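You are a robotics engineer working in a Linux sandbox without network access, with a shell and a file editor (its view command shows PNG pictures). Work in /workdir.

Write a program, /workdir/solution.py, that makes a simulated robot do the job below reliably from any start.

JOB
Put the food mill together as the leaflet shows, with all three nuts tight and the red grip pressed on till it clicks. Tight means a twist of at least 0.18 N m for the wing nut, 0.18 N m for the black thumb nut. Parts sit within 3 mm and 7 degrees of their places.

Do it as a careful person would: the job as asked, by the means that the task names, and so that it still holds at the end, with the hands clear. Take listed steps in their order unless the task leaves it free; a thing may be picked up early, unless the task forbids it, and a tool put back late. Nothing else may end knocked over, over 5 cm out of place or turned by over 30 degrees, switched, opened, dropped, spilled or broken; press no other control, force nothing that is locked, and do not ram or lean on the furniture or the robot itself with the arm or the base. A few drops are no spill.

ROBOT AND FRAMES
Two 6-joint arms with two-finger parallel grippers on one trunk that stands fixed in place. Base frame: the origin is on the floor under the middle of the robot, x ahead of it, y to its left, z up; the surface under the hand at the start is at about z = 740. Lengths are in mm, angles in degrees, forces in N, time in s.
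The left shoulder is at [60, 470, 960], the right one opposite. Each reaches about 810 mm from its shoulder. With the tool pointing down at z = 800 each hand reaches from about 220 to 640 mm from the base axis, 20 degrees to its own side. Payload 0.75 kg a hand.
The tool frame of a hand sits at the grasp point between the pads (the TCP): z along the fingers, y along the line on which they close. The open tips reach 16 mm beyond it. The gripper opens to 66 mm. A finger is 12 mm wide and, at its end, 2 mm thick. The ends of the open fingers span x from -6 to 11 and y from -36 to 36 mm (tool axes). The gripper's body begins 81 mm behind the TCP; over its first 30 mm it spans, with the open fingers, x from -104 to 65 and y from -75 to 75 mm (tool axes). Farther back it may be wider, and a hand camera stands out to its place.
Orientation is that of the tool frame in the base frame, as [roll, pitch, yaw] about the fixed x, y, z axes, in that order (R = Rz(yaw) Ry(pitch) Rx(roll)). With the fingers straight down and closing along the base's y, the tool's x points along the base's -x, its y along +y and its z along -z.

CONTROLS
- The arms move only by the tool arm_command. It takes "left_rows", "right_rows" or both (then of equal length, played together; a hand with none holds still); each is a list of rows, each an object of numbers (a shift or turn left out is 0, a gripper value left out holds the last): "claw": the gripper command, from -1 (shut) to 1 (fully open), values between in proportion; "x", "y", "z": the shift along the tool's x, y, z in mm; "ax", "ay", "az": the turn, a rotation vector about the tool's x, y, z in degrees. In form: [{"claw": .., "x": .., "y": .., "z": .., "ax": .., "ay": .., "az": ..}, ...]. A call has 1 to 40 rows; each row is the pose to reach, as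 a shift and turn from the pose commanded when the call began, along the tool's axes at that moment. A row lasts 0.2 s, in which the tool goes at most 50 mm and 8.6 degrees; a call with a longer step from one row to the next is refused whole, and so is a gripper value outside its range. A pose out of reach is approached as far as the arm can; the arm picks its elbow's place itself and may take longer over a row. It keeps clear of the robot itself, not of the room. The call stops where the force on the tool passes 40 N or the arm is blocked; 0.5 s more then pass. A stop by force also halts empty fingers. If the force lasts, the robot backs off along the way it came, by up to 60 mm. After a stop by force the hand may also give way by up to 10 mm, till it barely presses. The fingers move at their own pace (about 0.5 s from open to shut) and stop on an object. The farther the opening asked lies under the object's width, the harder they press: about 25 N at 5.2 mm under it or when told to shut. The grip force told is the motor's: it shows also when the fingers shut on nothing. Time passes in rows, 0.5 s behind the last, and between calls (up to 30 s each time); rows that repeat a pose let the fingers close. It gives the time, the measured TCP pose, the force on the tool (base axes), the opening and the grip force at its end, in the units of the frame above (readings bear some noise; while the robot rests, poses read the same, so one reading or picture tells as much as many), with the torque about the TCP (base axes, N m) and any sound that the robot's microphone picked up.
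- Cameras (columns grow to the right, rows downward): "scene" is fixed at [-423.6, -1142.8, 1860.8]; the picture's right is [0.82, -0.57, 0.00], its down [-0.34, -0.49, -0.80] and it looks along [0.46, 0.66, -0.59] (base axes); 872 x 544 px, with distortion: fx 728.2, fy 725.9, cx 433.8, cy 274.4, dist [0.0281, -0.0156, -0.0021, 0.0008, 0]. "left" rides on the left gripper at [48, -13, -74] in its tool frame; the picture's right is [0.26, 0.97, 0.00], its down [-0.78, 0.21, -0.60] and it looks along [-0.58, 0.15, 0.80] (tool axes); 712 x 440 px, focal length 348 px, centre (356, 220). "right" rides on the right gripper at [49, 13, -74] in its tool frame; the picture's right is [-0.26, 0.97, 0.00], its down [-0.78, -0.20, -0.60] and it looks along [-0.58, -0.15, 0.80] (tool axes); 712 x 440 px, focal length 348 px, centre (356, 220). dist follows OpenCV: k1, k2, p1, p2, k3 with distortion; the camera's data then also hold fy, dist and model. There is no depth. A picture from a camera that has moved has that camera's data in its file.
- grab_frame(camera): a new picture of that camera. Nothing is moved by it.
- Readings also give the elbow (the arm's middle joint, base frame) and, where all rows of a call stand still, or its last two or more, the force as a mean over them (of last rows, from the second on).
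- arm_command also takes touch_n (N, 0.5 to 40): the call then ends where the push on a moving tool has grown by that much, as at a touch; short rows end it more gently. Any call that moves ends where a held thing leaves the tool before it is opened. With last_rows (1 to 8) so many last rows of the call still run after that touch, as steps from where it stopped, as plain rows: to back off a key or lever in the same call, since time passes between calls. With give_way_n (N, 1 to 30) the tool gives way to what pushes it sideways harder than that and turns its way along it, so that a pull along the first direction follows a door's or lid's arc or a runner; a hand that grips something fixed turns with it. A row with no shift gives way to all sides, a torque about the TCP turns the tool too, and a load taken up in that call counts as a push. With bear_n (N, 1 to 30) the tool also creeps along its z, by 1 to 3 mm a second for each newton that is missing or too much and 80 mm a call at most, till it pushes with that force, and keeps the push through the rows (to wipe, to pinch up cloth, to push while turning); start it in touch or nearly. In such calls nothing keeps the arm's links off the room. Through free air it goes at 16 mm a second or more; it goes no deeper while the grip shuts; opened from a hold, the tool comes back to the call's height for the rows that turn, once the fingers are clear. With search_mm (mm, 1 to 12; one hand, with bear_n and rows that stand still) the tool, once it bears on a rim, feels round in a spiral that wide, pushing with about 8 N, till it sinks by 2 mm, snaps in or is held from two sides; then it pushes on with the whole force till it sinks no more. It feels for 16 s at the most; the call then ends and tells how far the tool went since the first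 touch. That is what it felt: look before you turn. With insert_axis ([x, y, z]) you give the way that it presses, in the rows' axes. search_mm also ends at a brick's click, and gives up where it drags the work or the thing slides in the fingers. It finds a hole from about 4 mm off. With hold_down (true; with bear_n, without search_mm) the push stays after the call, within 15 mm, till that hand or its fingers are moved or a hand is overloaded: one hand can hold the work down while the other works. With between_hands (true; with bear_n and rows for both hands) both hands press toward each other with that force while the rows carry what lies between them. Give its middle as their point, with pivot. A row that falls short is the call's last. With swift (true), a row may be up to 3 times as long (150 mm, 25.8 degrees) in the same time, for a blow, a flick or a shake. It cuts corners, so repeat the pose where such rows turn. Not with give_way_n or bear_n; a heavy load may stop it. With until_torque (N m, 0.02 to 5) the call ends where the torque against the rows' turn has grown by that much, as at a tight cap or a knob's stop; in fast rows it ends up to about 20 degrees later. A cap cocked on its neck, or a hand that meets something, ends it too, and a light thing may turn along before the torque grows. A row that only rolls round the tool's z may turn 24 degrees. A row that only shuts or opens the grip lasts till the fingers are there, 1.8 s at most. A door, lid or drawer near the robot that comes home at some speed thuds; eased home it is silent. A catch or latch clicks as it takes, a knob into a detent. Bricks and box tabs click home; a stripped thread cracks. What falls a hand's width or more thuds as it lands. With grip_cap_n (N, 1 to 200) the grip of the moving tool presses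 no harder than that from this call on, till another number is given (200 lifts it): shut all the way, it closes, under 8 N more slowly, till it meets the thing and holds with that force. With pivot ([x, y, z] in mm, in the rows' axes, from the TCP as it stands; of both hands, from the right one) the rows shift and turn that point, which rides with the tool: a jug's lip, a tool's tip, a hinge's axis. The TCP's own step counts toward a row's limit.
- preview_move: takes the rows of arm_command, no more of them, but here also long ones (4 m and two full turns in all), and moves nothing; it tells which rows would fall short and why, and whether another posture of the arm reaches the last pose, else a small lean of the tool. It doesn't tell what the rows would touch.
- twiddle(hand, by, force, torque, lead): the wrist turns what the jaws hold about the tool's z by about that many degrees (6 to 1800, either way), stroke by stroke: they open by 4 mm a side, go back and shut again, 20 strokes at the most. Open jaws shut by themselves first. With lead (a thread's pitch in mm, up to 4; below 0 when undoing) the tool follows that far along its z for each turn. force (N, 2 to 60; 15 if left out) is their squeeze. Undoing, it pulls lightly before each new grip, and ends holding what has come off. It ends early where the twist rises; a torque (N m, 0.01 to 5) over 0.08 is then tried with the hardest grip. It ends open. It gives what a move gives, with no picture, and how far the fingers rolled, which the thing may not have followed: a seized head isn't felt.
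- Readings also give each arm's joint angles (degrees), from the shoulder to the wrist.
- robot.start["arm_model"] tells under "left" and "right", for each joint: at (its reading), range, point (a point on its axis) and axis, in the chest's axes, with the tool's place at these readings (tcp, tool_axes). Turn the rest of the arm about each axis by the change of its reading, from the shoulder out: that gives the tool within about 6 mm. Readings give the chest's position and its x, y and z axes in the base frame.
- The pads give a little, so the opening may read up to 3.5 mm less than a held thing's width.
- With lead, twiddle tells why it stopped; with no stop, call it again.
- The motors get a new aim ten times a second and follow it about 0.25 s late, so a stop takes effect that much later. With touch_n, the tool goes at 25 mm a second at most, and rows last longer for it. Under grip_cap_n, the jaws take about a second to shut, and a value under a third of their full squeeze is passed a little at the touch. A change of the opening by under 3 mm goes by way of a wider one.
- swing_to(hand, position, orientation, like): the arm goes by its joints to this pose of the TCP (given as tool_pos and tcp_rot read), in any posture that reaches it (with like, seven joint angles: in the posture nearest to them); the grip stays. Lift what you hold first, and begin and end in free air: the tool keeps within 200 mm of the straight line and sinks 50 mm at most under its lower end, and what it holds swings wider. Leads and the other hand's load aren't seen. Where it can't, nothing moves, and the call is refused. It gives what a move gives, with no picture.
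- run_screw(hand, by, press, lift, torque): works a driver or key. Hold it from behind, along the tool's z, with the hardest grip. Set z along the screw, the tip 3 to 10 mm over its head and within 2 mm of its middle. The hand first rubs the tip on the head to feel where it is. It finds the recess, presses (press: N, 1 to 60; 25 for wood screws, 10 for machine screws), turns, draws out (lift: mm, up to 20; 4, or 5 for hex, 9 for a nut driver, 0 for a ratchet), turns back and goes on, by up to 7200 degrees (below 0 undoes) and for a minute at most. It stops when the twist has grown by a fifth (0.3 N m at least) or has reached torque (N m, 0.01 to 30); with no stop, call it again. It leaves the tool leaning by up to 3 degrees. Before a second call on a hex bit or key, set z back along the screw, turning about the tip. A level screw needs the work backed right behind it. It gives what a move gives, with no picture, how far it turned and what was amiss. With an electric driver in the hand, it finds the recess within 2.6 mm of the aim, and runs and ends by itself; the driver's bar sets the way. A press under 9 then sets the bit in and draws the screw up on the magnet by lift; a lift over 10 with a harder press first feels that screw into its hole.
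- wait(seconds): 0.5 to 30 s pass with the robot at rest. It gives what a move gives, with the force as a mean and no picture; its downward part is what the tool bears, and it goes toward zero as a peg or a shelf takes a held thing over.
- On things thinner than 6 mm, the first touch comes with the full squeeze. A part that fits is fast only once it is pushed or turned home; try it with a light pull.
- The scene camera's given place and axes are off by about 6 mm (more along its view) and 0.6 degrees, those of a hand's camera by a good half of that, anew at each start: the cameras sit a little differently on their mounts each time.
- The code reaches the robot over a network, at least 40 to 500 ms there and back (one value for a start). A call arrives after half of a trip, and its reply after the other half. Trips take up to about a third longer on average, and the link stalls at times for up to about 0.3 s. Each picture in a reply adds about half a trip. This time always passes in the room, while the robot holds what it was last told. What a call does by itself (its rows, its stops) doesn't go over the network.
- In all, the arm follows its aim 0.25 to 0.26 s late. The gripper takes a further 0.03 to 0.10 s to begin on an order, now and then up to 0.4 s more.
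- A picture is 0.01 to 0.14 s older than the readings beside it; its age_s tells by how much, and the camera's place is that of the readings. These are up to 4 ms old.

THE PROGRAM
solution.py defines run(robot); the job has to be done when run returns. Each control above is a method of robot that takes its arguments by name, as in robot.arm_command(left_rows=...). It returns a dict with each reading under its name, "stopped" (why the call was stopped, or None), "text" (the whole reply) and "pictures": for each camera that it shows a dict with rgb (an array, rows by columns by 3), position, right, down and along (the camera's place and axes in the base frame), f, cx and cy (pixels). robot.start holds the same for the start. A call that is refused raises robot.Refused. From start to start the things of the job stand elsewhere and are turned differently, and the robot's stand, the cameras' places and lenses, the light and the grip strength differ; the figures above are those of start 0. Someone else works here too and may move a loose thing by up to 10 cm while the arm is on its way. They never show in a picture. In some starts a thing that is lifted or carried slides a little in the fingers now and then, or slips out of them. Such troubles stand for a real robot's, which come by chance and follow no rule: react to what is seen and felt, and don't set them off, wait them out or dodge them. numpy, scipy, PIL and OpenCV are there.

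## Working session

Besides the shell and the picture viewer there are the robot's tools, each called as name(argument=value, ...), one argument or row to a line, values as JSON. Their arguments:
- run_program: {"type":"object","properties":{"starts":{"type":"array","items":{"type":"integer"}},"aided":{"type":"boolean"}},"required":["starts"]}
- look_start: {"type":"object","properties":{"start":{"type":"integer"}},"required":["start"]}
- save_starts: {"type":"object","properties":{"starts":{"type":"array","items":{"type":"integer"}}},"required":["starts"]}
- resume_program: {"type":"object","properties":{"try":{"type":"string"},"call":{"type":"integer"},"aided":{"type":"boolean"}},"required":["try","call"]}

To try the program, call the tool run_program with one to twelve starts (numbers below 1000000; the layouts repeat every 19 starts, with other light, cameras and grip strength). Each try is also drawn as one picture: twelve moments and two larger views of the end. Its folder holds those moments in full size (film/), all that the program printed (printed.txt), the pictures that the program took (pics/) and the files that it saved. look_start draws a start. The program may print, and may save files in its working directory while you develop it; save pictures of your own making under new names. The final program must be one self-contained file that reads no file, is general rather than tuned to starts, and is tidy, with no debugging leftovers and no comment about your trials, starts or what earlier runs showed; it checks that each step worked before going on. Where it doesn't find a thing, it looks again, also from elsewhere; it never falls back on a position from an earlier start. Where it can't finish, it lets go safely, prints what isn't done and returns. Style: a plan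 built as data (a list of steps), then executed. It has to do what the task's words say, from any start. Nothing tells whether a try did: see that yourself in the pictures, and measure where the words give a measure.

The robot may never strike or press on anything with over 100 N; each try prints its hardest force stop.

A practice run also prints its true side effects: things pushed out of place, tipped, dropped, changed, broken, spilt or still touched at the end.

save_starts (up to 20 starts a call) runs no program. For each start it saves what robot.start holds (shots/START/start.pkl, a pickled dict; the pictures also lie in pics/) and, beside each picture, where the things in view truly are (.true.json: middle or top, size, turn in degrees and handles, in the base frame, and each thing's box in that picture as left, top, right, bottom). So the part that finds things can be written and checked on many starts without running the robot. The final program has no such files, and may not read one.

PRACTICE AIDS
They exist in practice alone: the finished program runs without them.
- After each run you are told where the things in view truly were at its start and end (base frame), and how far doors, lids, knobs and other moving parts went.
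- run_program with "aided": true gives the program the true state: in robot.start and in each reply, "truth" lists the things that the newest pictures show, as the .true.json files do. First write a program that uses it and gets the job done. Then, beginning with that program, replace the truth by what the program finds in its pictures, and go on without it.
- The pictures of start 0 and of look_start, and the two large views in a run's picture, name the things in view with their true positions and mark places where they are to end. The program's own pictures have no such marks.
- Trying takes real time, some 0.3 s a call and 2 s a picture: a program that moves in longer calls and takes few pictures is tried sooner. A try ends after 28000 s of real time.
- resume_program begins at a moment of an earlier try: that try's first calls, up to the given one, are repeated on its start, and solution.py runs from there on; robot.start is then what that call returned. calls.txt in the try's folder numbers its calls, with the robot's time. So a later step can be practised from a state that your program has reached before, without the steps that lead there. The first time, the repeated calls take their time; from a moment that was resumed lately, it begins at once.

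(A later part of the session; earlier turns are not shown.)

```bash
cd /workdir; wc -l src/*
```

```text
   176 src/a_geometry.py
   215 src/b_shapes.py
   237 src/c_vision.py
   227 src/d_arm.py
   213 src/e_survey.py
    97 src/f_parts.py
   269 src/g_bench.py
   267 src/h_plan.py
   442 src/i_job.py
  2143 total
```

```bash
cd /workdir; cat src/a_geometry.py src/b_shapes.py
```

```text
"""Puts the food mill together.

The parts are found by fitting their outlines to the pictures of the two hand cameras. The same
fits calibrate the arms, whose readings are some degrees off. PLAN, at the end, lists the steps.
"""
from collections import namedtuple
from dataclasses import dataclass
from functools import cache, cached_property
from itertools import groupby, product

import cv2
import numpy as np
from scipy.optimize import least_squares
from scipy.spatial import ConvexHull
from scipy.spatial.distance import cdist
from scipy.spatial.transform import Rotation

TABLE_Z = 740.0
SIDES = {"left": 1, "right": -1}
X, Y, Z = np.eye(3)


class Trouble(Exception):
    """A step, or one attempt at it, did not work."""


class Slipped(Trouble):
    """What a hand held has left it."""


# ---------------------------------------------------------------- poses (4 x 4 matrices; mm)

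def unit(v):
    return v / np.maximum(np.linalg.norm(v, axis=-1, keepdims=True), 1e-12)


def rotation(vector):
    return cv2.Rodrigues(np.asarray(vector, float))[0]


def rotation_vector(matrix):
    return Rotation.from_matrix(matrix[:3, :3]).as_rotvec()


def frame(place=(0, 0, 0), axes=None):
    pose = np.eye(4)
    pose[:3, 3] = place
    if axes is not None:
        pose[:3, :3] = axes
    return pose


def shift(x=0.0, y=0.0, z=0.0):
    return frame((x, y, z))


def turn(axis, degrees):
    return frame(axes=rotation(axis * np.radians(degrees)))


def inverse(pose):
    return frame(-pose[:3, :3].T @ pose[:3, 3], pose[:3, :3].T)


def apply(pose, points):
    return np.asarray(points, float) @ pose[:3, :3].T + pose[:3, 3]


def carried(poses, points):
    """The points, placed by each of a stack of poses."""
    return points @ poses[..., :3, :3].swapaxes(-1, -2) + poses[..., None, :3, 3]


def nudged(pose, step):
    """The pose shifted by step[:3] and turned about its own origin by step[3:] (outer axes)."""
    return frame(pose[:3, 3] + step[:3], rotation(step[3:]) @ pose[:3, :3])


def difference(pose, start):
    return np.r_[pose[:3, 3] - start[:3, 3], rotation_vector(pose[:3, :3] @ start[:3, :3].T)]


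def lever(arm):
    """Carries a small shift and turn over to a point that lies `arm` farther on."""
    matrix = np.eye(6)
    matrix[:3, 3:] = np.cross(arm, np.eye(3))
    return matrix


def spread(mm, degrees):
    return np.r_[np.broadcast_to(mm, 3), np.radians(np.broadcast_to(degrees, 3))]


def angle_between(a, b):
    return np.degrees(np.arccos(np.clip(unit(a) @ unit(b), -1, 1)))


def tilt(pose):
    return angle_between(pose[:3, 2], Z)


def heading(vector):
    return np.degrees(np.arctan2(vector[1], vector[0]))


def wrapped(degrees, period=360):
    return (degrees + period / 2) % period - period / 2


def levelled(pose):
    """The pose stood upright by the shortest turn."""
    axis = unit(np.cross(pose[:3, 2], Z) + 1e-9 * X)
    return nudged(pose, np.r_[0, 0, 0, axis * np.radians(tilt(pose))])


@cache
def spins(step):
    return np.array([turn(Z, yaw) for yaw in range(0, 360, step)])


DOWN = turn(Y, 180)


def pointing(yaw, pitch=0.0):
    """Tool axes: fingers down, then leaning by pitch towards yaw, with the camera behind them."""
    return turn(Z, yaw) @ turn(Y, -pitch) @ DOWN


# ---------------------------------------------------------------- the arms' kinematics

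ELBOW_OFFSET, UPPER_ARM, FOREARM, HAND = 59.55, 300.0, 300.0, 199.8
JOINT_RANGE = np.radians([[-170, -100, 35, -168, 13, -172], [170, 67, 170, 168, 122, 172]])
EASY_RANGE = np.radians([[-150, -85, 52, -130, 30, -150], [150, 55, 150, 130, 110, 150]])


def shoulder(side):
    return np.array([60.0, 470.0 * side, 960.0])


def forward(side, q):
    """The tool's pose, and a point on and the axis of each joint."""
    links = ((0, 0, 0), (0, 0, 0), (ELBOW_OFFSET, 0, UPPER_ARM), (0, 0, 0), (0, 0, FOREARM), (0, 0, 0))
    place, axes, points, directions = shoulder(side), np.eye(3), [], []
    for link, axis, angle in zip(links, (-side * Z, Y, Y, -side * Z, Y, -side * Z), q):
        place = place + axes @ link
        points.append(place)
        directions.append(axes @ axis)
        axes = axes @ rotation(axis * angle)
    return frame(place + HAND * axes[:, 2], axes), np.array(points), np.array(directions)


def backward(side, tool):
    """Joint angles (elbow up) for a pose of the tool, or for a stack of poses; the nearest if out of reach."""
    x, y, z = np.moveaxis(tool[..., :3, 3] - HAND * tool[..., :3, 2] - shoulder(side), -1, 0)
    upper, crook = np.hypot(ELBOW_OFFSET, UPPER_ARM), np.arctan2(ELBOW_OFFSET, UPPER_ARM)
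    bend = np.arccos(np.clip((x * x + y * y + z * z - upper ** 2 - FOREARM ** 2) / (2 * upper * FOREARM), -1, 1))
    swing = np.arctan2(y, x)
    slope = np.arctan2(np.hypot(x, y), z) - np.arctan2(FOREARM * np.sin(bend), upper + FOREARM * np.cos(bend)) + bend
    x, y, z = np.moveaxis(tool[..., :3, :3], (-2, -1), (0, 1))
    out, across = x * np.cos(swing) + y * np.sin(swing), y * np.cos(swing) - x * np.sin(swing)
    under, along = out * np.cos(slope) - z * np.sin(slope), out * np.sin(slope) + z * np.cos(slope)
    return np.stack([-side * swing, slope - bend - crook, bend + crook, -side * np.arctan2(across[2], under[2]),
                     np.arccos(np.clip(along[2], -1, 1)), -side * np.arctan2(along[1], -along[0])], -1)


def jacobian(place, points, directions):
    return np.vstack([np.cross(directions, place - points).T, directions.T])


def weight_torques(tool, points, directions):
    """Roughly what the arm's own weight asks of each joint (N m)."""
    masses = ((2, 0.8, (points[1] + points[2]) / 2), (3, 0.8, (points[2] + points[4]) / 2),
              (6, 1.0, points[4] + 80 * tool[:3, 2]))
    return sum((np.arange(6) < upto) * -9.81e-3 * kg * jacobian(at, points, directions)[2] for upto, kg, at in masses)


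# ---------------------------------------------------------------- shapes

def ring(radius, z, count=32, at=(0, 0)):
    angles = (np.arange(count) + 0.5) * 2 * np.pi / count
    radius *= 1 + np.pi ** 2 / (3 * count ** 2)
    return np.c_[at[0] + radius * np.cos(angles), at[1] + radius * np.sin(angles), np.full(count, float(z))]


def lathe(*profile, count=24, at=(0, 0)):
    return np.vstack([ring(radius, z, count, at) for radius, z in profile])


def prism(corners, low, high):
    return np.array([(x, y, z) for z in (low, high) for x, y in corners], float)


def block(x0, x1, y0, y1, z0, z1):
    return prism([(x0, y0), (x1, y0), (x1, y1), (x0, y1)], z0, z1)


def arc(x, y, radius, start, end, count):
    return [(x + radius * np.cos(a), y + radius * np.sin(a)) for a in np.radians(np.linspace(start, end, count))]


def rod(start, end, radius):
    start, end = np.array(start, float), np.array(end, float)
    across = np.linalg.svd([end - start])[2][1:]
    rim = ring(radius, 0, 8)[:, :2] @ across
    return np.vstack([start + rim, end + rim])


def closed(points):
    return np.vstack([points, points[:1]])


Solid = namedtuple("Solid", "corners planes")


class Shape:
    """Convex solids, with points along their edges and along lines on their upper faces.

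    `holes` are lines on the underside. `masses` hide and collide like the solids but have no edges
    worth fitting. Without `creases` only the contour of the solids counts.
    """

    def __init__(self, solids=(), lines=(), masses=(), holes=(), spacing=1.5, creases=True):
        self.solids, edges = [], []
        for number, corners in enumerate([*solids, *masses]):
            hull = ConvexHull(corners)
            planes = hull.equations
            distinct = np.unique(planes.round(4) + 0.0, axis=0, return_index=True)[1]
            self.solids.append(Solid(corners, planes[distinct]))
            for face, neighbours in enumerate(hull.neighbors):
                for corner, other in enumerate(neighbours):
                    if other > face and planes[face, :3] @ planes[other, :3] < 0.9999:
                        ends = corners[np.delete(hull.simplices[face], corner)]
                        edges.append([*ends.ravel(), *planes[face, :3], *planes[other, :3], number < len(solids)])
        edges += [[*a, *b, *face, *face, 2] for face, group in ((Z, lines), (-Z, holes))
                  for line in group for a, b in zip(line[:-1], line[1:])]
        edges = np.array(edges, float)
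        counts = np.ceil(np.linalg.norm(edges[:, 3:6] - edges[:, :3], axis=1) / spacing).astype(int)
        rows = np.repeat(edges, counts, axis=0)
        steps = (rows[:, 3:6] - rows[:, :3]) / np.repeat(counts, counts)[:, None]
        points = rows[:, :3] + steps * (np.concatenate([np.arange(n) for n in counts]) + 0.5)[:, None]
        self.cloud = points[np.unique(np.round(points / (2 * spacing)), axis=0, return_index=True)[1]]
        self.corners = np.vstack([solid.corners for solid in self.solids])
        self.middles = np.array([solid.corners.mean(0) for solid in self.solids])
        self.radii = np.array([cdist([middle], solid.corners).max() for middle, solid in zip(self.middles, self.solids)])
        self.half = np.ptp(self.corners, axis=0) / 2
        self.middle = self.corners.min(0) + self.half
        self.radius = cdist([self.middle], self.corners).max()
        drawn = rows[:, 12] > 0
        self.points, self.steps, self.faces = points[drawn], steps[drawn], (rows[drawn, 6:9], rows[drawn, 9:12])
        self.sharp = creases & ((self.faces[0] * self.faces[1]).sum(1) < 0.8) | (rows[drawn, 12] == 2)

    def hides(self, points, eye, margin):
        """Which of the points the shape, grown by margin, hides from the eye."""
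        rays, offsets = points - eye, self.middles - eye
        lengths, towards = (rays * rays).sum(1), offsets @ rays.T
        along = np.clip(towards / lengths, 0, 1)
        passing = ((offsets * offsets).sum(1)[:, None] + along * (along * lengths - 2 * towards)
                   < (self.radii[:, None] + max(margin, 0)) ** 2)
        covered = np.zeros(len(points), bool)
        for number in np.flatnonzero(passing.any(1)):
            planes, near = self.solids[number].planes, passing[number]
            slope = planes[:, :3] @ rays[near].T + 1e-9
            cut = (margin - planes[:, :3] @ eye - planes[:, 3])[:, None] / slope
            covered[near] |= np.where(slope < 0, cut, 0).max(0) < np.where(slope > 0, cut, 1).min(0).clip(None, 1)
        return covered

    def visible(self, eye):
        """The edge points that show from the eye."""
        front, back = (((eye - self.points) * face).sum(1) > 0 for face in self.faces)
        shown = np.flatnonzero((front != back) | (front & self.sharp))
        return shown[~self.hides(self.points[shown], eye, -0.25)]

    def gap(self, points, most):
        """How near the points come to the shape; `most` if they stay farther off."""
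        points = points[(abs(points - self.middle) < self.half + max(most, 0)).all(1)]
        if not len(points):
            return most
        passing = cdist(self.middles, points) < self.radii[:, None] + max(most, 0)
        for number in np.flatnonzero(passing.any(1)):
            planes = self.solids[number].planes
            most = min(most, (planes[:, :3] @ points[passing[number]].T + planes[:, 3:]).max(0).min())
        return most


LEDGE_Z, RIM_Z, STUD_Y, STUD_TOP = 44.0, 112.0, 106.0, 132.0
BOARD_TOP, CRANK_ARM = 9.0, 68.0
PEG_PLACE = shift(30.4, 75.4, BOARD_TOP)


def hopper_shape(with_rings=True):
    """Its origin is on the table under its axis; x runs along the handle."""
    solids, masses = [block(117, 173.5, -10.3, 10.3, 99, 110)], [block(95, 117, -7, 7, 102, 107)]
    for s in (-1, 1):
        solids += [block(-12.6, 12.6, s * 97.5, s * 118, 108.8, RIM_Z),
                   lathe((2.8, RIM_Z), (2.8, STUD_TOP - 0.8), (2.1, STUD_TOP), count=16, at=(0, s * STUD_Y))]
    for way in np.array([(1, 1), (1, -1), (-1, 1), (-1, -1)]):
        solids.append(lathe((6.7, 0), (6.7, 8.7), count=16, at=85 * way))
        masses += [rod((*way * 85, 9), (*way * 80, 58), 3), rod((*way * 80, 58), (*way * 58, 86), 3)]
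    wall = ((94, RIM_Z - 0.5), (97.5, RIM_Z - 0.5), (52.3, 48), (55, 42))
    masses += [np.array([(r * np.cos(a), r * np.sin(a), z) for a in np.radians([k, k + 15]) for r, z in wall])
               for k in range(0, 360, 15)]
    lines = [ring(98, RIM_Z, 128), ring(93.3, RIM_Z, 128), ring(51.3, LEDGE_Z, 64), ring(44.8, LEDGE_Z, 64)]
    return Shape(solids, [closed(line) for line in lines if with_rings], masses, spacing=2.5)


def paddle_shape():
    rim = np.c_[arc(0, 0, 46.2, 0, 302, 49), np.linspace(1, 20.5, 49)]
    inner = rim * (0.27, 0.27, 1)
    blade = [np.vstack([piece - (0, 0, drop) for piece in (rim[k:k + 5], inner[k:k + 5]) for drop in (0.7, 2.2)])
             for k in range(0, 48, 4)]
    return Shape([lathe((12, 0), (12, 22.3)), lathe((5.8, 22.3), (5.8, 77)), block(-3.9, 3.9, -3.9, 3.9, 77, 90),
                  lathe((2.8, 90), (2.8, 101.2), (2, 102), count=16)], [np.vstack([inner[0], rim, inner[-1]])], blade)


def wing_nut_shape():
    wing = ((7.4, 0.8), (14.9, 7.2), (16, 9.6), (15.2, 16.3), (9.2, 16.8), (5.1, 8.8))
    wings = [np.array([(s * x, y, z) for x, z in wing for y in (-1.85, 1.85)]) for s in (-1, 1)]
    return Shape([lathe((6.8, 0), (7, 8.3))] + wings, [closed(ring(3.3, 8.3, 16))], holes=[closed(ring(3.3, 0, 16))], spacing=1)


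def leaflet_shape():
    """Its origin is the middle of its lower edge; it leans back along x."""
    sheet = apply(turn(Y, 26), block(0, 2, -210, 210, 0, 295))
    return Shape([sheet], masses=[np.vstack([sheet * (1, 0.7, 0.95) + (2, 0, 0), block(8, 193, -147, 147, 0, 2)])], spacing=8)


def finger_shape(side):
    """One finger of a shut hand, in the tool frame."""
    def section(z, x0, x1, y0, y1):
        return [(x, side * y, z) for x in (x0, x1) for y in (y0, y1)]

    tip, middle = section(16, -2.5, 7.6, 0.4, 1.4), section(-16, -13.5, 14, 2.2, 14.8)
    knee, root = section(-36, -20.4, 18, 3.2, 23), section(-62, -27, 27, 3, 27)
    return Shape([np.array(tip + middle)], masses=[np.array(middle + knee), np.array(knee + root + section(-48, -27, 27, 3, 27))],
                 creases=False)


SHAPES = {
    "board": Shape([prism(arc(91.5, 141.5, 13.5, 0, 90, 5) + arc(-91.5, 141.5, 13.5, 90, 180, 5)
                          + arc(-91.5, -141.5, 13.5, 180, 270, 5) + arc(91.5, -141.5, 13.5, 270, 360, 5), 0, BOARD_TOP)],
                   spacing=5),
    "peg": Shape([lathe((6.5, 0), (6.5, 17))]),
    "leaflet": leaflet_shape(),
    "hopper": hopper_shape(),
    "disc": Shape([lathe((50.1, 0), (50.1, 3.2), count=64), lathe((6.9, 3.2), (6.9, 18.2), (5.9, 19.2))]),
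    "paddle": paddle_shape(),
    "sleeve": Shape([lathe((10.8, 0), (10.8, 42), count=32)], [closed(ring(6.5, 42))], holes=[closed(ring(6.5, 0))]),
    "bar": Shape([block(-118.2, 118.2, -11.1, 11.1, 0, 7.8)],
                 [closed(ring(6.5, 7.8))] + [closed(ring(3.5, 7.8, 16, (x, 0))) for x in (-STUD_Y, STUD_Y)]),
    "wing nut": wing_nut_shape(),
    "crank": Shape([block(-9.9, 9.9, -9.9, 9.9, 0, 14.2), prism([(9.9, 7.8), (9.9, -7.8)] + arc(69, 0, 7.8, -90, 90, 9), 0, 8.3),
                    lathe((3.85, 8.3), (3.85, 23.4), (2.9, 24.4), count=16, at=(CRANK_ARM, 0))],
                   [closed(block(-4.35, 4.35, -4.35, 4.35, 0, 14.2)[4:])]),
    "thumb nut": Shape([lathe((12.5, 0), (12.4, 14.4), (7, 16.9), count=32)], holes=[closed(ring(3.3, 0, 16))]),
    "grip": Shape([lathe((9.5, 0), (9.5, 16.8)), lathe((9.5, 16.8), (13.3, 23.6), (13.6, 31), (8.9, 38.2), count=32)]),
}
FITTINGS = hopper_shape(with_rings=False)
WHOLE_MILL = Shape(masses=[lathe((102, 0), (102, RIM_Z + 2)), block(-18, 18, -124, 124, RIM_Z, 139), lathe((13, RIM_Z), (13, 156))],
                   spacing=5)
FINGERS = {side: finger_shape(side) for side in (-1, 1)}
PALM = Shape(masses=[block(-30, 30, -80, 80, -125, -77), block(-32, 32, -44, 44, -230, -125),
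                     block(-109, -27, -30, 30, -165, -77), block(27, 70, -30, 30, -114, -58)], spacing=5)
HAND_CORNERS = np.vstack([PALM.corners, FINGERS[1].corners[:8]])
PALM_POINTS = np.array([(x, y, -77) for x, y in [*product((-28, 0, 28), (-78, -52, -26, 0, 26, 52, 78)),
                                                 *product((-107, -80, -54), (-28, 0, 28))]]
                       + [(x, y, -58) for x, y in product((29, 48, 68), (-28, 0, 28))], float)
TURNING_HAND = Shape(masses=[lathe((25, 16), (58, -62)), lathe((76, -58), (76, -77)), lathe((113, -77), (113, -200))], spacing=5)
ROOM = Shape(masses=[block(100, 950, -800, 800, TABLE_Z - 50, TABLE_Z), block(-300, 150, -800, 800, 600, 912),
                     block(-40, 160, 370, 570, 900, 1010), block(-40, 160, -570, -370, 900, 1010),
                     block(100, 950, 660, 800, 600, 1500), block(900, 950, -800, 800, 600, 1500)], spacing=500)


def fingers(tool, opening):
    return [(FINGERS[side], tool @ shift(y=side * opening / 2)) for side in (-1, 1)]


def hand(tool, opening):
    return fingers(tool, opening) + [(PALM, tool)]


def clearance(movers, fixed, most):
    """The least gap between two lists of (shape, pose), if that is under `most`."""
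    apart = cdist(*([apply(pose, shape.middle) for shape, pose in group] for group in (movers, fixed)))
    apart -= np.add.outer(*([shape.radius for shape, _ in group] for group in (movers, fixed)))
    for first, second in np.argwhere(apart < most):
        (shape, pose), (other, place) = movers[first], fixed[second]
        between = inverse(place) @ pose
        most = shape.gap(apply(inverse(between), other.cloud), other.gap(apply(between, shape.cloud), most))
    return most
```

```bash
cd /workdir; cat src/c_vision.py src/d_arm.py
```

```text
# ---------------------------------------------------------------- pictures

Outline = namedtuple("Outline", "points pixels normals lengths")
Fit = namedtuple("Fit", "pose share length")
SLOPE_UNIT = 4096


def sampled(image, pixels):
    pixels = pixels.astype(np.float32)
    return cv2.remap(image, pixels[..., 0], pixels[..., 1], cv2.INTER_LINEAR, borderMode=cv2.BORDER_REPLICATE)


def grown(mask, pixels):
    kernel = cv2.getStructuringElement(cv2.MORPH_ELLIPSE, (2 * abs(pixels) + 1,) * 2)
    return (cv2.dilate if pixels > 0 else cv2.erode)(mask.astype(np.uint8), kernel) > 0


class View:
    """A picture of a hand camera, with the arm's readings at that moment."""

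    def __init__(self, picture, arm):
        self.rgb, self.arm, self.joints, self.opening = picture["rgb"], arm, arm.joints(), arm.opening
        self.focal, self.centre = picture["f"], np.array([picture["cx"], picture["cy"]]) - 0.5
        if "dist" in picture:
            old, new = (np.array([[self.focal, 0, self.centre[0]], [0, fy, self.centre[1]], Z])
                        for fy in (picture.get("fy", self.focal), self.focal))
            self.rgb = cv2.undistort(self.rgb, old, np.array(picture["dist"], float), None, new)
        colours = self.colours(0.6)
        self.slopes = [np.int16(cv2.Sobel(colours, -1, *order, scale=SLOPE_UNIT / 8)) for order in ((1, 0), (0, 1))]
        self.slack = np.zeros(6)
        self.edge_maps = {}
        self.place()

    def colours(self, blur=1.0):
        """Brightness, warmth (red over blue) and the lack of green, all as logarithms."""
        light = cv2.log(cv2.GaussianBlur(self.rgb.astype(np.float32), (0, 0), blur) + 25)
        return cv2.transform(light, np.array([[1 / 3, 1 / 3, 1 / 3], [1, 0, -1], [0.5, -1, 0.5]]))

    @cached_property
    def red(self):
        _, warmth, magenta = cv2.split(self.colours())
        return warmth / 2 + magenta > 0.6

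    @cached_property
    def grounds(self):
        """Where the picture shows bare wood, and where a blue board (the floor is blue too, but dark)."""
        brightness, warmth, _ = cv2.split(self.colours())
        wood = (warmth > 0.33) & ~self.red
        level = np.median(brightness[wood]) if wood.any() else 5.3
        return grown(wood, -1), grown((warmth < -0.22) & (brightness - warmth / 2 > level - 0.3), -2)

    @cached_property
    def borders(self):
        wood, board = self.grounds
        return cv2.GaussianBlur(np.uint8(255) * (grown(wood, 4) & grown(board, 5)), (0, 0), 2)

    def place(self):
        """Takes over the arm's newest calibration."""
        self.tool = nudged(self.arm.tool_at(self.joints), self.slack)
        self.camera = self.tool @ self.arm.mount()
        self.eye = self.camera[:3, 3]
        self.masked = grown(self.silhouette(fingers(self.tool, self.opening)), 3)

    def project(self, points):
        local = (points - self.eye) @ self.camera[:3, :3]
        return local[..., :2] / np.maximum(local[..., 2:], 2) * self.focal + self.centre

    def scale(self, point):
        """Pixels to a millimetre at that point."""
        return self.focal / max((point - self.eye) @ self.camera[:3, 2], 50)

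    def silhouette(self, things):
        mask = np.zeros(self.rgb.shape[:2], np.uint8)
        for shape, pose in things:
            for solid in shape.solids:
                pixels = self.project(apply(pose, solid.corners)).clip(-8000, 8000)
                cv2.fillConvexPoly(mask, cv2.convexHull(np.rint(pixels * 4).astype(np.int32)), 1, shift=2)
        return mask > 0

    def cover(self, things):
        """Keeps what these things cover out of all further fits."""
        self.masked = self.masked | grown(self.silhouette(things), 2)

    def shows(self, points, past_fingers=True):
        pixels = np.rint(self.project(points)).astype(int)
        shown = ((pixels > 2) & (pixels < np.array(self.rgb.shape[1::-1]) - 3)).all(-1)
        shown &= (points - self.eye) @ self.camera[:3, 2] > 15
        if past_fingers:
            shown[shown] = ~self.masked[pixels[shown][:, 1], pixels[shown][:, 0]]
        return shown

    def outline(self, shape, pose, others=(), past_fingers=True):
        """The edges of a shape that this picture should show."""
        index = shape.visible(apply(inverse(pose), self.eye))
        index = index[self.shows(apply(pose, shape.points[index]), past_fingers)]
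        points = apply(pose, shape.points[index])
        free = ~hidden(points, self.eye, others)
        index, points = index[free], points[free]
        pixels = self.project(points)
        along = self.project(points + shape.steps[index] @ pose[:3, :3].T) - pixels
        return Outline(points, pixels, unit(along)[:, ::-1] * (1, -1), np.linalg.norm(along, axis=1))

    def seek_border(self, outline, reach):
        """For each outline point: how far along its normal a board borders on wood, and how clearly."""
        steps = np.arange(-2.5 * reach, 2.5 * reach, 1.5)
        clear = sampled(self.borders, outline.pixels[:, None] + steps[:, None] * outline.normals[:, None]) / 255
        best = (clear * np.exp(-steps ** 2 / (2 * reach ** 2))).argmax(1)
        return steps[best], clear[np.arange(len(best)), best]

    def seek_edge(self, outline, reach):
        """For each outline point: how far along its normal the best edge lies, and how clear that is."""
        steps = np.linspace(-1, 1, 2 * int(np.ceil(5 * min(reach, 8) + 2)) + 1) * (2.5 * reach + 1)
        normals = np.float32(outline.normals[:, None] / SLOPE_UNIT)
        pixels = outline.pixels[:, None] + steps[:, None] * outline.normals[:, None]
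        dx, dy = (sampled(slope, pixels) for slope in self.slopes)
        across = np.linalg.norm(dx * normals[..., :1] + dy * normals[..., 1:], axis=-1)
        lengthwise = np.linalg.norm(dx * normals[..., 1:] - dy * normals[..., :1], axis=-1)
        strength = np.maximum(across - lengthwise, 0)[:, 1:-1] ** 2
        across = cv2.GaussianBlur(across, (5, 1), 0.9)
        before, here, after = across[:, :-2], across[:, 1:-1], across[:, 2:]
        clear = ((here >= before) & (here > after)) * strength / (strength + (0.025 + 0.004 * reach) ** 2)
        best = (clear * np.exp(-steps[1:-1] ** 2 / (2 * reach ** 2))).argmax(1)
        at = np.arange(len(best)), best
        fine = (before[at] - after[at]) / np.minimum(before[at] - 2 * here[at] + after[at], -1e-9) / 2
        return steps[best + 1] + fine.clip(-1, 1) * (steps[1] - steps[0]), clear[at]

    def measure(self, outline, origin, reach, by_colour=False):
        """Normal equations for a small move of the outline about origin, with its length and matched length."""
        if len(outline.points) < 3:
            return np.zeros((6, 6)), np.zeros(6), np.zeros(2)
        miss, clear = (self.seek_border if by_colour else self.seek_edge)(outline, reach)
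        weight = clear * np.minimum(outline.lengths, 6) / (3 * reach ** 2) / (1 + (miss / (0.6 * reach)) ** 2) ** 2
        local = (outline.points - self.eye) @ self.camera[:3, :3]
        slope = np.c_[outline.normals, -(outline.normals * local[:, :2]).sum(1) / local[:, 2]]
        slope = slope * self.focal / local[:, 2:] @ self.camera[:3, :3].T
        slope = np.hstack([slope, np.cross(outline.points - origin, slope)])
        matched = outline.lengths @ (clear * np.exp(-(miss / np.maximum(1.2, 0.4 * self.focal / local[:, 2])) ** 4))
        return slope.T @ (slope * weight[:, None]), slope.T @ (weight * miss), np.array([outline.lengths.sum(), matched])

    def edge_map(self, blur):
        """Edge strength by direction, spread by some pixels: for trying many poses quickly."""
        if blur not in self.edge_maps:
            dx, dy = (np.float32(slope) / SLOPE_UNIT for slope in self.slopes)
            xx, xy, yy = (cv2.transform(product, np.ones((1, 3))) for product in (dx * dx, dx * dy, dy * dy))
            maps = []
            for angle in np.arange(8) * np.pi / 4:
                leaning = float(np.cos(angle)) * (xx - yy) + float(2 * np.sin(angle)) * xy
                across, lengthwise = (cv2.sqrt(abs(xx + yy + way * leaning) / 2) for way in (1, -1))
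                strength = np.maximum(across - 1.3 * lengthwise, 0) ** 2
                strength = cv2.dilate(np.uint8(255 * strength / (strength + 0.04 ** 2)) * ~self.masked, np.ones((blur, blur)))
                maps.append(cv2.GaussianBlur(strength, (0, 0), blur / 2.5))
            self.edge_maps = {blur: np.array(maps)}
        return self.edge_maps[blur]

    def support(self, outline, shifts, edges):
        """For each shift of the outline: how long it shows, and how much of that lies on the edges of an edge map."""
        every = slice(None, None, len(outline.points) // 70 + 1)
        bins = np.rint(np.arctan2(outline.normals[every, 1], outline.normals[every, 0]) / (np.pi / 8)).astype(int) % 8
        x, y, depth = (np.float32(self.camera[:3, :3].T @ (outline.points[every] - self.eye).T)[:, None]
                       + np.float32(self.camera[:3, :3].T @ shifts.T)[..., None])
        height, width = self.masked.shape
        scale = np.float32(self.focal) / np.maximum(depth, 2)
        column, row = ((value * scale + np.float32(middle + 0.5)).clip(0, size - 1).astype(np.int32)
                       for value, middle, size in zip((x, y), self.centre, (width, height)))
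        found = edges.take(np.int32(bins) * height * width + row * width + column)
        lengths = np.float32(outline.lengths[every] * every.step)
        return np.c_[np.float32(found > 0) @ lengths, np.float32(found) @ lengths / 255]


def hidden(points, eye, others):
    covered = np.zeros(len(points), bool)
    for shape, pose in others:
        back = inverse(pose)
        covered |= shape.hides(apply(back, points), apply(back, eye), 0.5)
    return covered


def in_the_way(view, point, radius, others):
    """Those of the others that may hide a ball of that radius."""
    ray = view.eye - point

    def distance(middle):
        return np.linalg.norm(point + np.clip((middle - point) @ ray / (ray @ ray), 0, 1) * ray - middle)

    return [(shape, pose) for shape, pose in others if distance(apply(pose, shape.middle)) < radius + shape.radius]


def share(tally):
    """The part of an outline that was found; little is made of a short one."""
    return tally[..., 1] / (tally[..., 0] + 30)


def align(views, shape, pose, doubt, within, others=(), axes=np.eye(3), riders=()):
    """Fits a shape, and the riders that move with it, to the pictures, from a pose that is off by about `within` mm.

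    doubt, given along `axes`, tells how freely it may shift and turn about its middle.
    """
    start = centre = pose @ frame(shape.middle)
    members = [(member, inverse(start) @ place) for member, place in [(shape, pose), *riders]]
    covers = [in_the_way(view, start[:3, 3], shape.radius + 3 * within, others) for view in views]
    prior = np.kron(np.eye(2), axes) @ np.diag(doubt ** -2.0) @ np.kron(np.eye(2), axes.T)
    for mm in [*np.geomspace(within, 0.35, 3 + int(2 * np.log(within / 0.35))), 0.35]:
        normal, pull, tally = prior, -prior @ difference(centre, start), np.zeros(2)
        placed = [(member, centre @ local) for member, local in members]
        for (view, cover), k in product(zip(views, covers), range(len(placed))):
            outline = view.outline(*placed[k], cover + placed[:k] + placed[k + 1:])
            scale = view.scale(outline.points.mean(0)) if len(outline.points) else 1
            matrix, vector, counts = view.measure(outline, centre[:3, 3], max(1.2, mm * scale))
            normal, pull, tally = normal + matrix, pull + vector, tally + counts
        centre = nudged(centre, np.linalg.solve(normal, pull))
    return Fit(centre @ members[0][1], share(tally), tally[0])


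def grid(half, step, heights=(0,)):
    line = np.arange(-(half // step), half // step + 1) * step
    return np.array([(x, y, z) for x in line for y in line for z in heights], float)


def scan(views, shape, poses, shifts, step, keep, others=()):
    """The most promising of these poses, each at its best shift. The shifts lie `step` mm apart."""
    scores = np.zeros((len(poses), len(shifts), 2))
    middle = apply(poses[0], shape.middle) + shifts.mean(0)
    for view in views:
        blur = int(np.clip(step * view.scale(middle), 3, 13)) | 1
        cover = [(other, pose) for other, pose in others if hidden(middle + grid(30, 10), view.eye, [(other, pose)]).any()]
        shown = np.pad(~(view.masked | view.silhouette(cover))[1:-1, 1:-1], 1)
        edges = np.maximum(view.edge_map(blur), 1) * shown
        for score, pose in zip(scores, poses):
            score += view.support(view.outline(shape, pose, past_fingers=False), shifts, edges)
    scores = scores[..., 1] / (scores[..., 0] + 30 + 0.2 * scores[..., 0].max())
    return [frame(shifts[scores[k].argmax()]) @ poses[k] for k in np.argsort(-scores.max(1))[:keep]]


def best_fit(fits):
    return max(fits, key=lambda fit: fit.share)


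# ---------------------------------------------------------------- one arm

FULL_OPENING = 66.0
ARM_DOUBT = np.r_[np.radians([2, 1.5, 1.5, 4, 4, 2]), np.radians([0, 0.08, 0.15, 0.2, 0.2, 0]) + 1e-6,
                  spread(12, 0.12), spread(4, 0.35)]


class Link:
    """The robot, its newest readings and the sounds that it has heard."""

    def __init__(self, robot):
        self.robot, self.reading, self.sounds = robot, robot.start, []

    def call(self, control, **arguments):
        try:
            reply = getattr(self.robot, control)(**arguments)
        except self.robot.Refused as refusal:
            raise Trouble(f"{control} was refused: {refusal}") from None
        if "left_tool_pos" in reply:
            self.reading = reply
        self.sounds += [line for line in reply.get("text", "").splitlines() if line.startswith("heard")]
        return reply


def slackness(side, joints):
    """How far each joint's aim lies from the joint at rest, and how much farther it must lead to move it."""
    load = weight_torques(*forward(side, joints))
    return (np.radians(load * [0, -0.135, -0.115, -0.4, -0.4, 0]),
            np.radians([0.135, 0.2 + 0.075 * abs(load[1]), 0.33, 0.18, 0.22, 0.125]))


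def between(start, end, mm, degrees):
    """Poses from after start up to end, no farther apart than that."""
    step = difference(end, start)
    count = int(max(np.linalg.norm(step[:3]) / mm, np.degrees(np.linalg.norm(step[3:])) / degrees)) + 1
    return [nudged(start, step * k / count) for k in range(1, count + 1)]


def claw(opening):
    return float(np.clip(2 * opening / FULL_OPENING - 1, -1, 1))


def allowed(joints):
    return ((joints > JOINT_RANGE[0]) & (joints < JOINT_RANGE[1])).all(-1)


class Arm:
    """An arm as it truly stands: its readings, put right by the errors that calibration has found.

    errors: the joints' offsets and their sag, the stand's shift and turn, the camera's shift and turn.
    aim: the joint angles last commanded; only a guess while the arm is `adrift` after a stop.
    load, hold: the part in the fingers, and where they hold it.
    taken, grip: its pose in the tool frame as it was taken, and as it was last seen.
    """

    def __init__(self, link, name):
        self.link, self.name, self.side = link, name, SIDES[name]
        self.errors = np.zeros(len(ARM_DOUBT))
        self.aim, self.adrift = self.joints(), True
        self.load = self.hold = self.taken = self.grip = None
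        camera = link.reading["pictures"][name]
        axes = Rotation.from_matrix(np.array([camera["right"], camera["down"], camera["along"]]).T).as_matrix()
        self.given_mount = inverse(self.read_pose()) @ frame(camera["position"], axes)

    def read(self, what):
        return np.array(self.link.reading[f"{self.name}_{what}"], float)

    @property
    def opening(self):
        return float(self.read("opening"))

    def read_pose(self):
        return frame(self.read("tool_pos"), Rotation.from_euler("xyz", self.read("tcp_rot"), degrees=True).as_matrix())

    def joints(self):
        return backward(self.side, self.read_pose())

    def stand(self):
        return frame(shoulder(self.side) + self.errors[12:15], rotation(self.errors[15:18])) @ frame(-shoulder(self.side))

    def bent(self, joints):
        return self.errors[:6] + self.errors[6:12] * weight_torques(*forward(self.side, joints))

    def tool_at(self, joints):
        return self.stand() @ forward(self.side, joints + self.bent(joints))[0]

    def tool(self):
        return self.tool_at(self.joints())

    def tool_slopes(self, joints):
        tool, points, directions = forward(self.side, joints + self.bent(joints))
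        slopes = jacobian(tool[:3, 3], points, directions)
        return np.hstack([slopes, slopes * weight_torques(tool, points, directions),
                          lever(tool[:3, 3] - shoulder(self.side)), np.zeros((6, 6))])

    def mount(self):
        return nudged(self.given_mount, self.errors[18:])

    def bulk(self, tool, opening=None):
        """The hand and its load, with the tool at that pose."""
        load = [(self.load.shape, tool @ self.grip)] if self.load else []
        return hand(tool, self.opening if opening is None else opening) + load

    def joints_for(self, tool):
        """The readings at which the tool truly has this pose."""
        true = backward(self.side, inverse(self.stand()) @ tool)
        return true - self.bent(true - self.errors[:6])

    def strain(self, tools):
        """How awkward each of these poses is for the arm; infinite if it has too little room to move there."""
        true = backward(self.side, inverse(self.stand()) @ tools)
        joints = true - self.errors[:6]
        used = ((joints - EASY_RANGE[:, None]) / (JOINT_RANGE - EASY_RANGE)[:, None]).max(0).clip(0)
        feasible = (used < 0.86).all(-1) & (true[..., 2] > JOINT_RANGE[0, 2])
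        return np.where(feasible, 3 * (used ** 2).sum(-1) + 0.05 * joints[..., 5] ** 2, np.inf)

    def drawn_in(self, tool):
        """The pose, moved level towards the shoulder as far as is needed to reach it with ease."""
        for _ in range(40):
            if self.joints_for(tool)[2] > JOINT_RANGE[0, 2] + 0.06:
                break
            tool = frame(5 * unit((shoulder(self.side) - apply(tool, -HAND * Z)) * (1, 1, 0))) @ tool
        return tool

    def rows(self, aims, opening):
        back, rows = inverse(forward(self.side, self.aim)[0]), []
        for aim in aims:
            step = back @ forward(self.side, aim)[0]
            rows.append(dict(zip(("x", "y", "z", "ax", "ay", "az"), np.r_[step[:3, 3], np.degrees(rotation_vector(step))].tolist())))
            if opening is not None:
                rows[-1]["claw"] = claw(opening)
        return rows

    def command(self, rows, aim, **options):
        """Sends rows that end at these joint angles. False if they ended at the torque asked for."""
        reply = self.link.call("arm_command", **{f"{self.name}_rows": rows}, **options)
        stop = reply["stopped"] or ("out of reach" if "approached as far" in reply["text"] else None)
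        self.aim, self.adrift = (self.joints(), True) if stop else (aim, self.adrift)
        if stop and "left the tool" in stop:
            raise Slipped(f"something slipped out of the {self.name} hand")
        if stop and "torque grew" not in stop:
            raise Trouble(f"the {self.name} arm stopped: {stop}")
        return not stop

    def play(self, aims, opening=None):
        """Sends the joints' aims, one a row."""
        for first in range(0, len(aims), 20):
            batch = aims[first:first + 20]
            self.command(self.rows(batch, opening), batch[-1])

    def paced(self, aims, pace):
        """The way through these aims, cut into rows of at most `pace` mm."""
        aims, lengths = np.array([self.aim] + aims), [0.0]
        for start, end in zip(aims, aims[1:]):
            tool, points, directions = forward(self.side, (start + end) / 2)
            speed = jacobian(tool[:3, 3], points, directions) @ (end - start)
            lengths.append(max(np.linalg.norm(speed[:3]) / pace, np.degrees(np.linalg.norm(speed[3:])) / min(6.5, pace), 1e-3))
        ends = np.cumsum(lengths)
        marks = np.linspace(0, ends[-1], int(ends[-1]) + 2)[1:]
        return list(np.transpose([np.interp(marks, ends, angles) for angles in aims.T]))

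    def follow(self, path, pace, opening=None):
        """Takes the joints along a path of readings, leading each by the lag that its friction causes."""
        if not allowed(np.array(path[-1])):
            raise Trouble(f"a pose is out of the {self.name} arm's reach")
        start, aims, gone = self.joints(), [], np.zeros(6)
        sag, friction = slackness(self.side, start)
        way = np.clip((self.aim - start - sag) / friction, -1, 1)
        for before, joints in zip([start] + path, path):
            step = joints - before
            gone = np.where(gone * step >= 0, gone + step, step)
            way = np.where(abs(gone) > 0.0008, np.sign(gone), way)
            sag, friction = slackness(self.side, joints)
            aims += [before + sag + way * friction] * (not aims) + [joints + sag + way * friction]
        self.play(self.paced(aims, pace), opening)

    def line(self, start, end):
        return [self.joints_for(pose) for pose in between(start, end, 12, 4)]

    def glide(self, tool, pace=10.0, opening=None):
        self.follow(self.line(self.tool(), tool), pace, opening)

    def settle(self, point, target, within=0.8, height=1.5, tries=6):
        """Brings a point of the tool to target. The wrist, which moves only in jerks, is left as it stands."""
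        for _ in range(tries):
            joints, place = self.joints(), apply(self.tool(), point)
            miss, (sag, friction) = target - place, slackness(self.side, joints)
            if np.hypot(*miss[:2]) < within and abs(miss[2]) < height:
                return
            slopes = jacobian(place, *forward(self.side, joints)[1:])[:3]
            used = [0, 1, 2] if abs(miss[2]) > 0.8 * height else [0, 2]
            step = np.zeros(6)
            step[used] = np.linalg.solve(slopes[:len(used), used], miss[:len(used)]).clip(-0.02, 0.02)
            way = np.sign(step) * (abs(step) * np.linalg.norm(slopes, axis=0) > 0.5 * within)
            lead = np.clip(way * (self.aim - joints - sag), 0.5 * friction, friction + 0.004)
            self.play([np.where(way, joints + sag + way * (lead + 0.7 * abs(step)), self.aim)])

    def roll(self, degrees, feed=0.0, opening=None, rests=0, **options):
        """Turns the tool about its own axis (clockwise if positive) while it advances by feed, then rests some rows.

        With an opening, the fingers open that far for the turn and shut again after it.
        """
        shares = np.linspace(0, 1, int(abs(degrees) / (22 if opening else 15)) + 2)
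        first, *rows = [{"az": float(degrees * part), "z": float(feed * part)} for part in shares]
        if opening:
            rows = [{**first, "claw": claw(opening)}] * 2 + rows + rows[-1:] + [{**rows[-1], "claw": -1}] * 3
        aim = backward(self.side, forward(self.side, self.aim)[0] @ shift(z=feed) @ turn(Z, degrees))
        return self.command(rows + rows[-1:] * rests, aim, **options)

    def relax(self):
        """Takes all push off the joints."""
        self.play(self.paced([self.joints() + slackness(self.side, self.joints())[0]], 10))

    def anchor(self):
        """Makes the commanded pose a known one. The hand has to be in free air."""
        aim = self.joints()
        self.link.call("swing_to", hand=self.name, position=self.read("tool_pos").tolist(),
                       orientation=self.read("tcp_rot").tolist(), like=self.read("joint angles").tolist())
        self.aim, self.adrift = aim, False

    def set_fingers(self, opening):
        self.play([self.aim] * 4, opening)

    def look(self):
        return View(self.link.call("grab_frame", camera=self.name)["pictures"][self.name], self)
```

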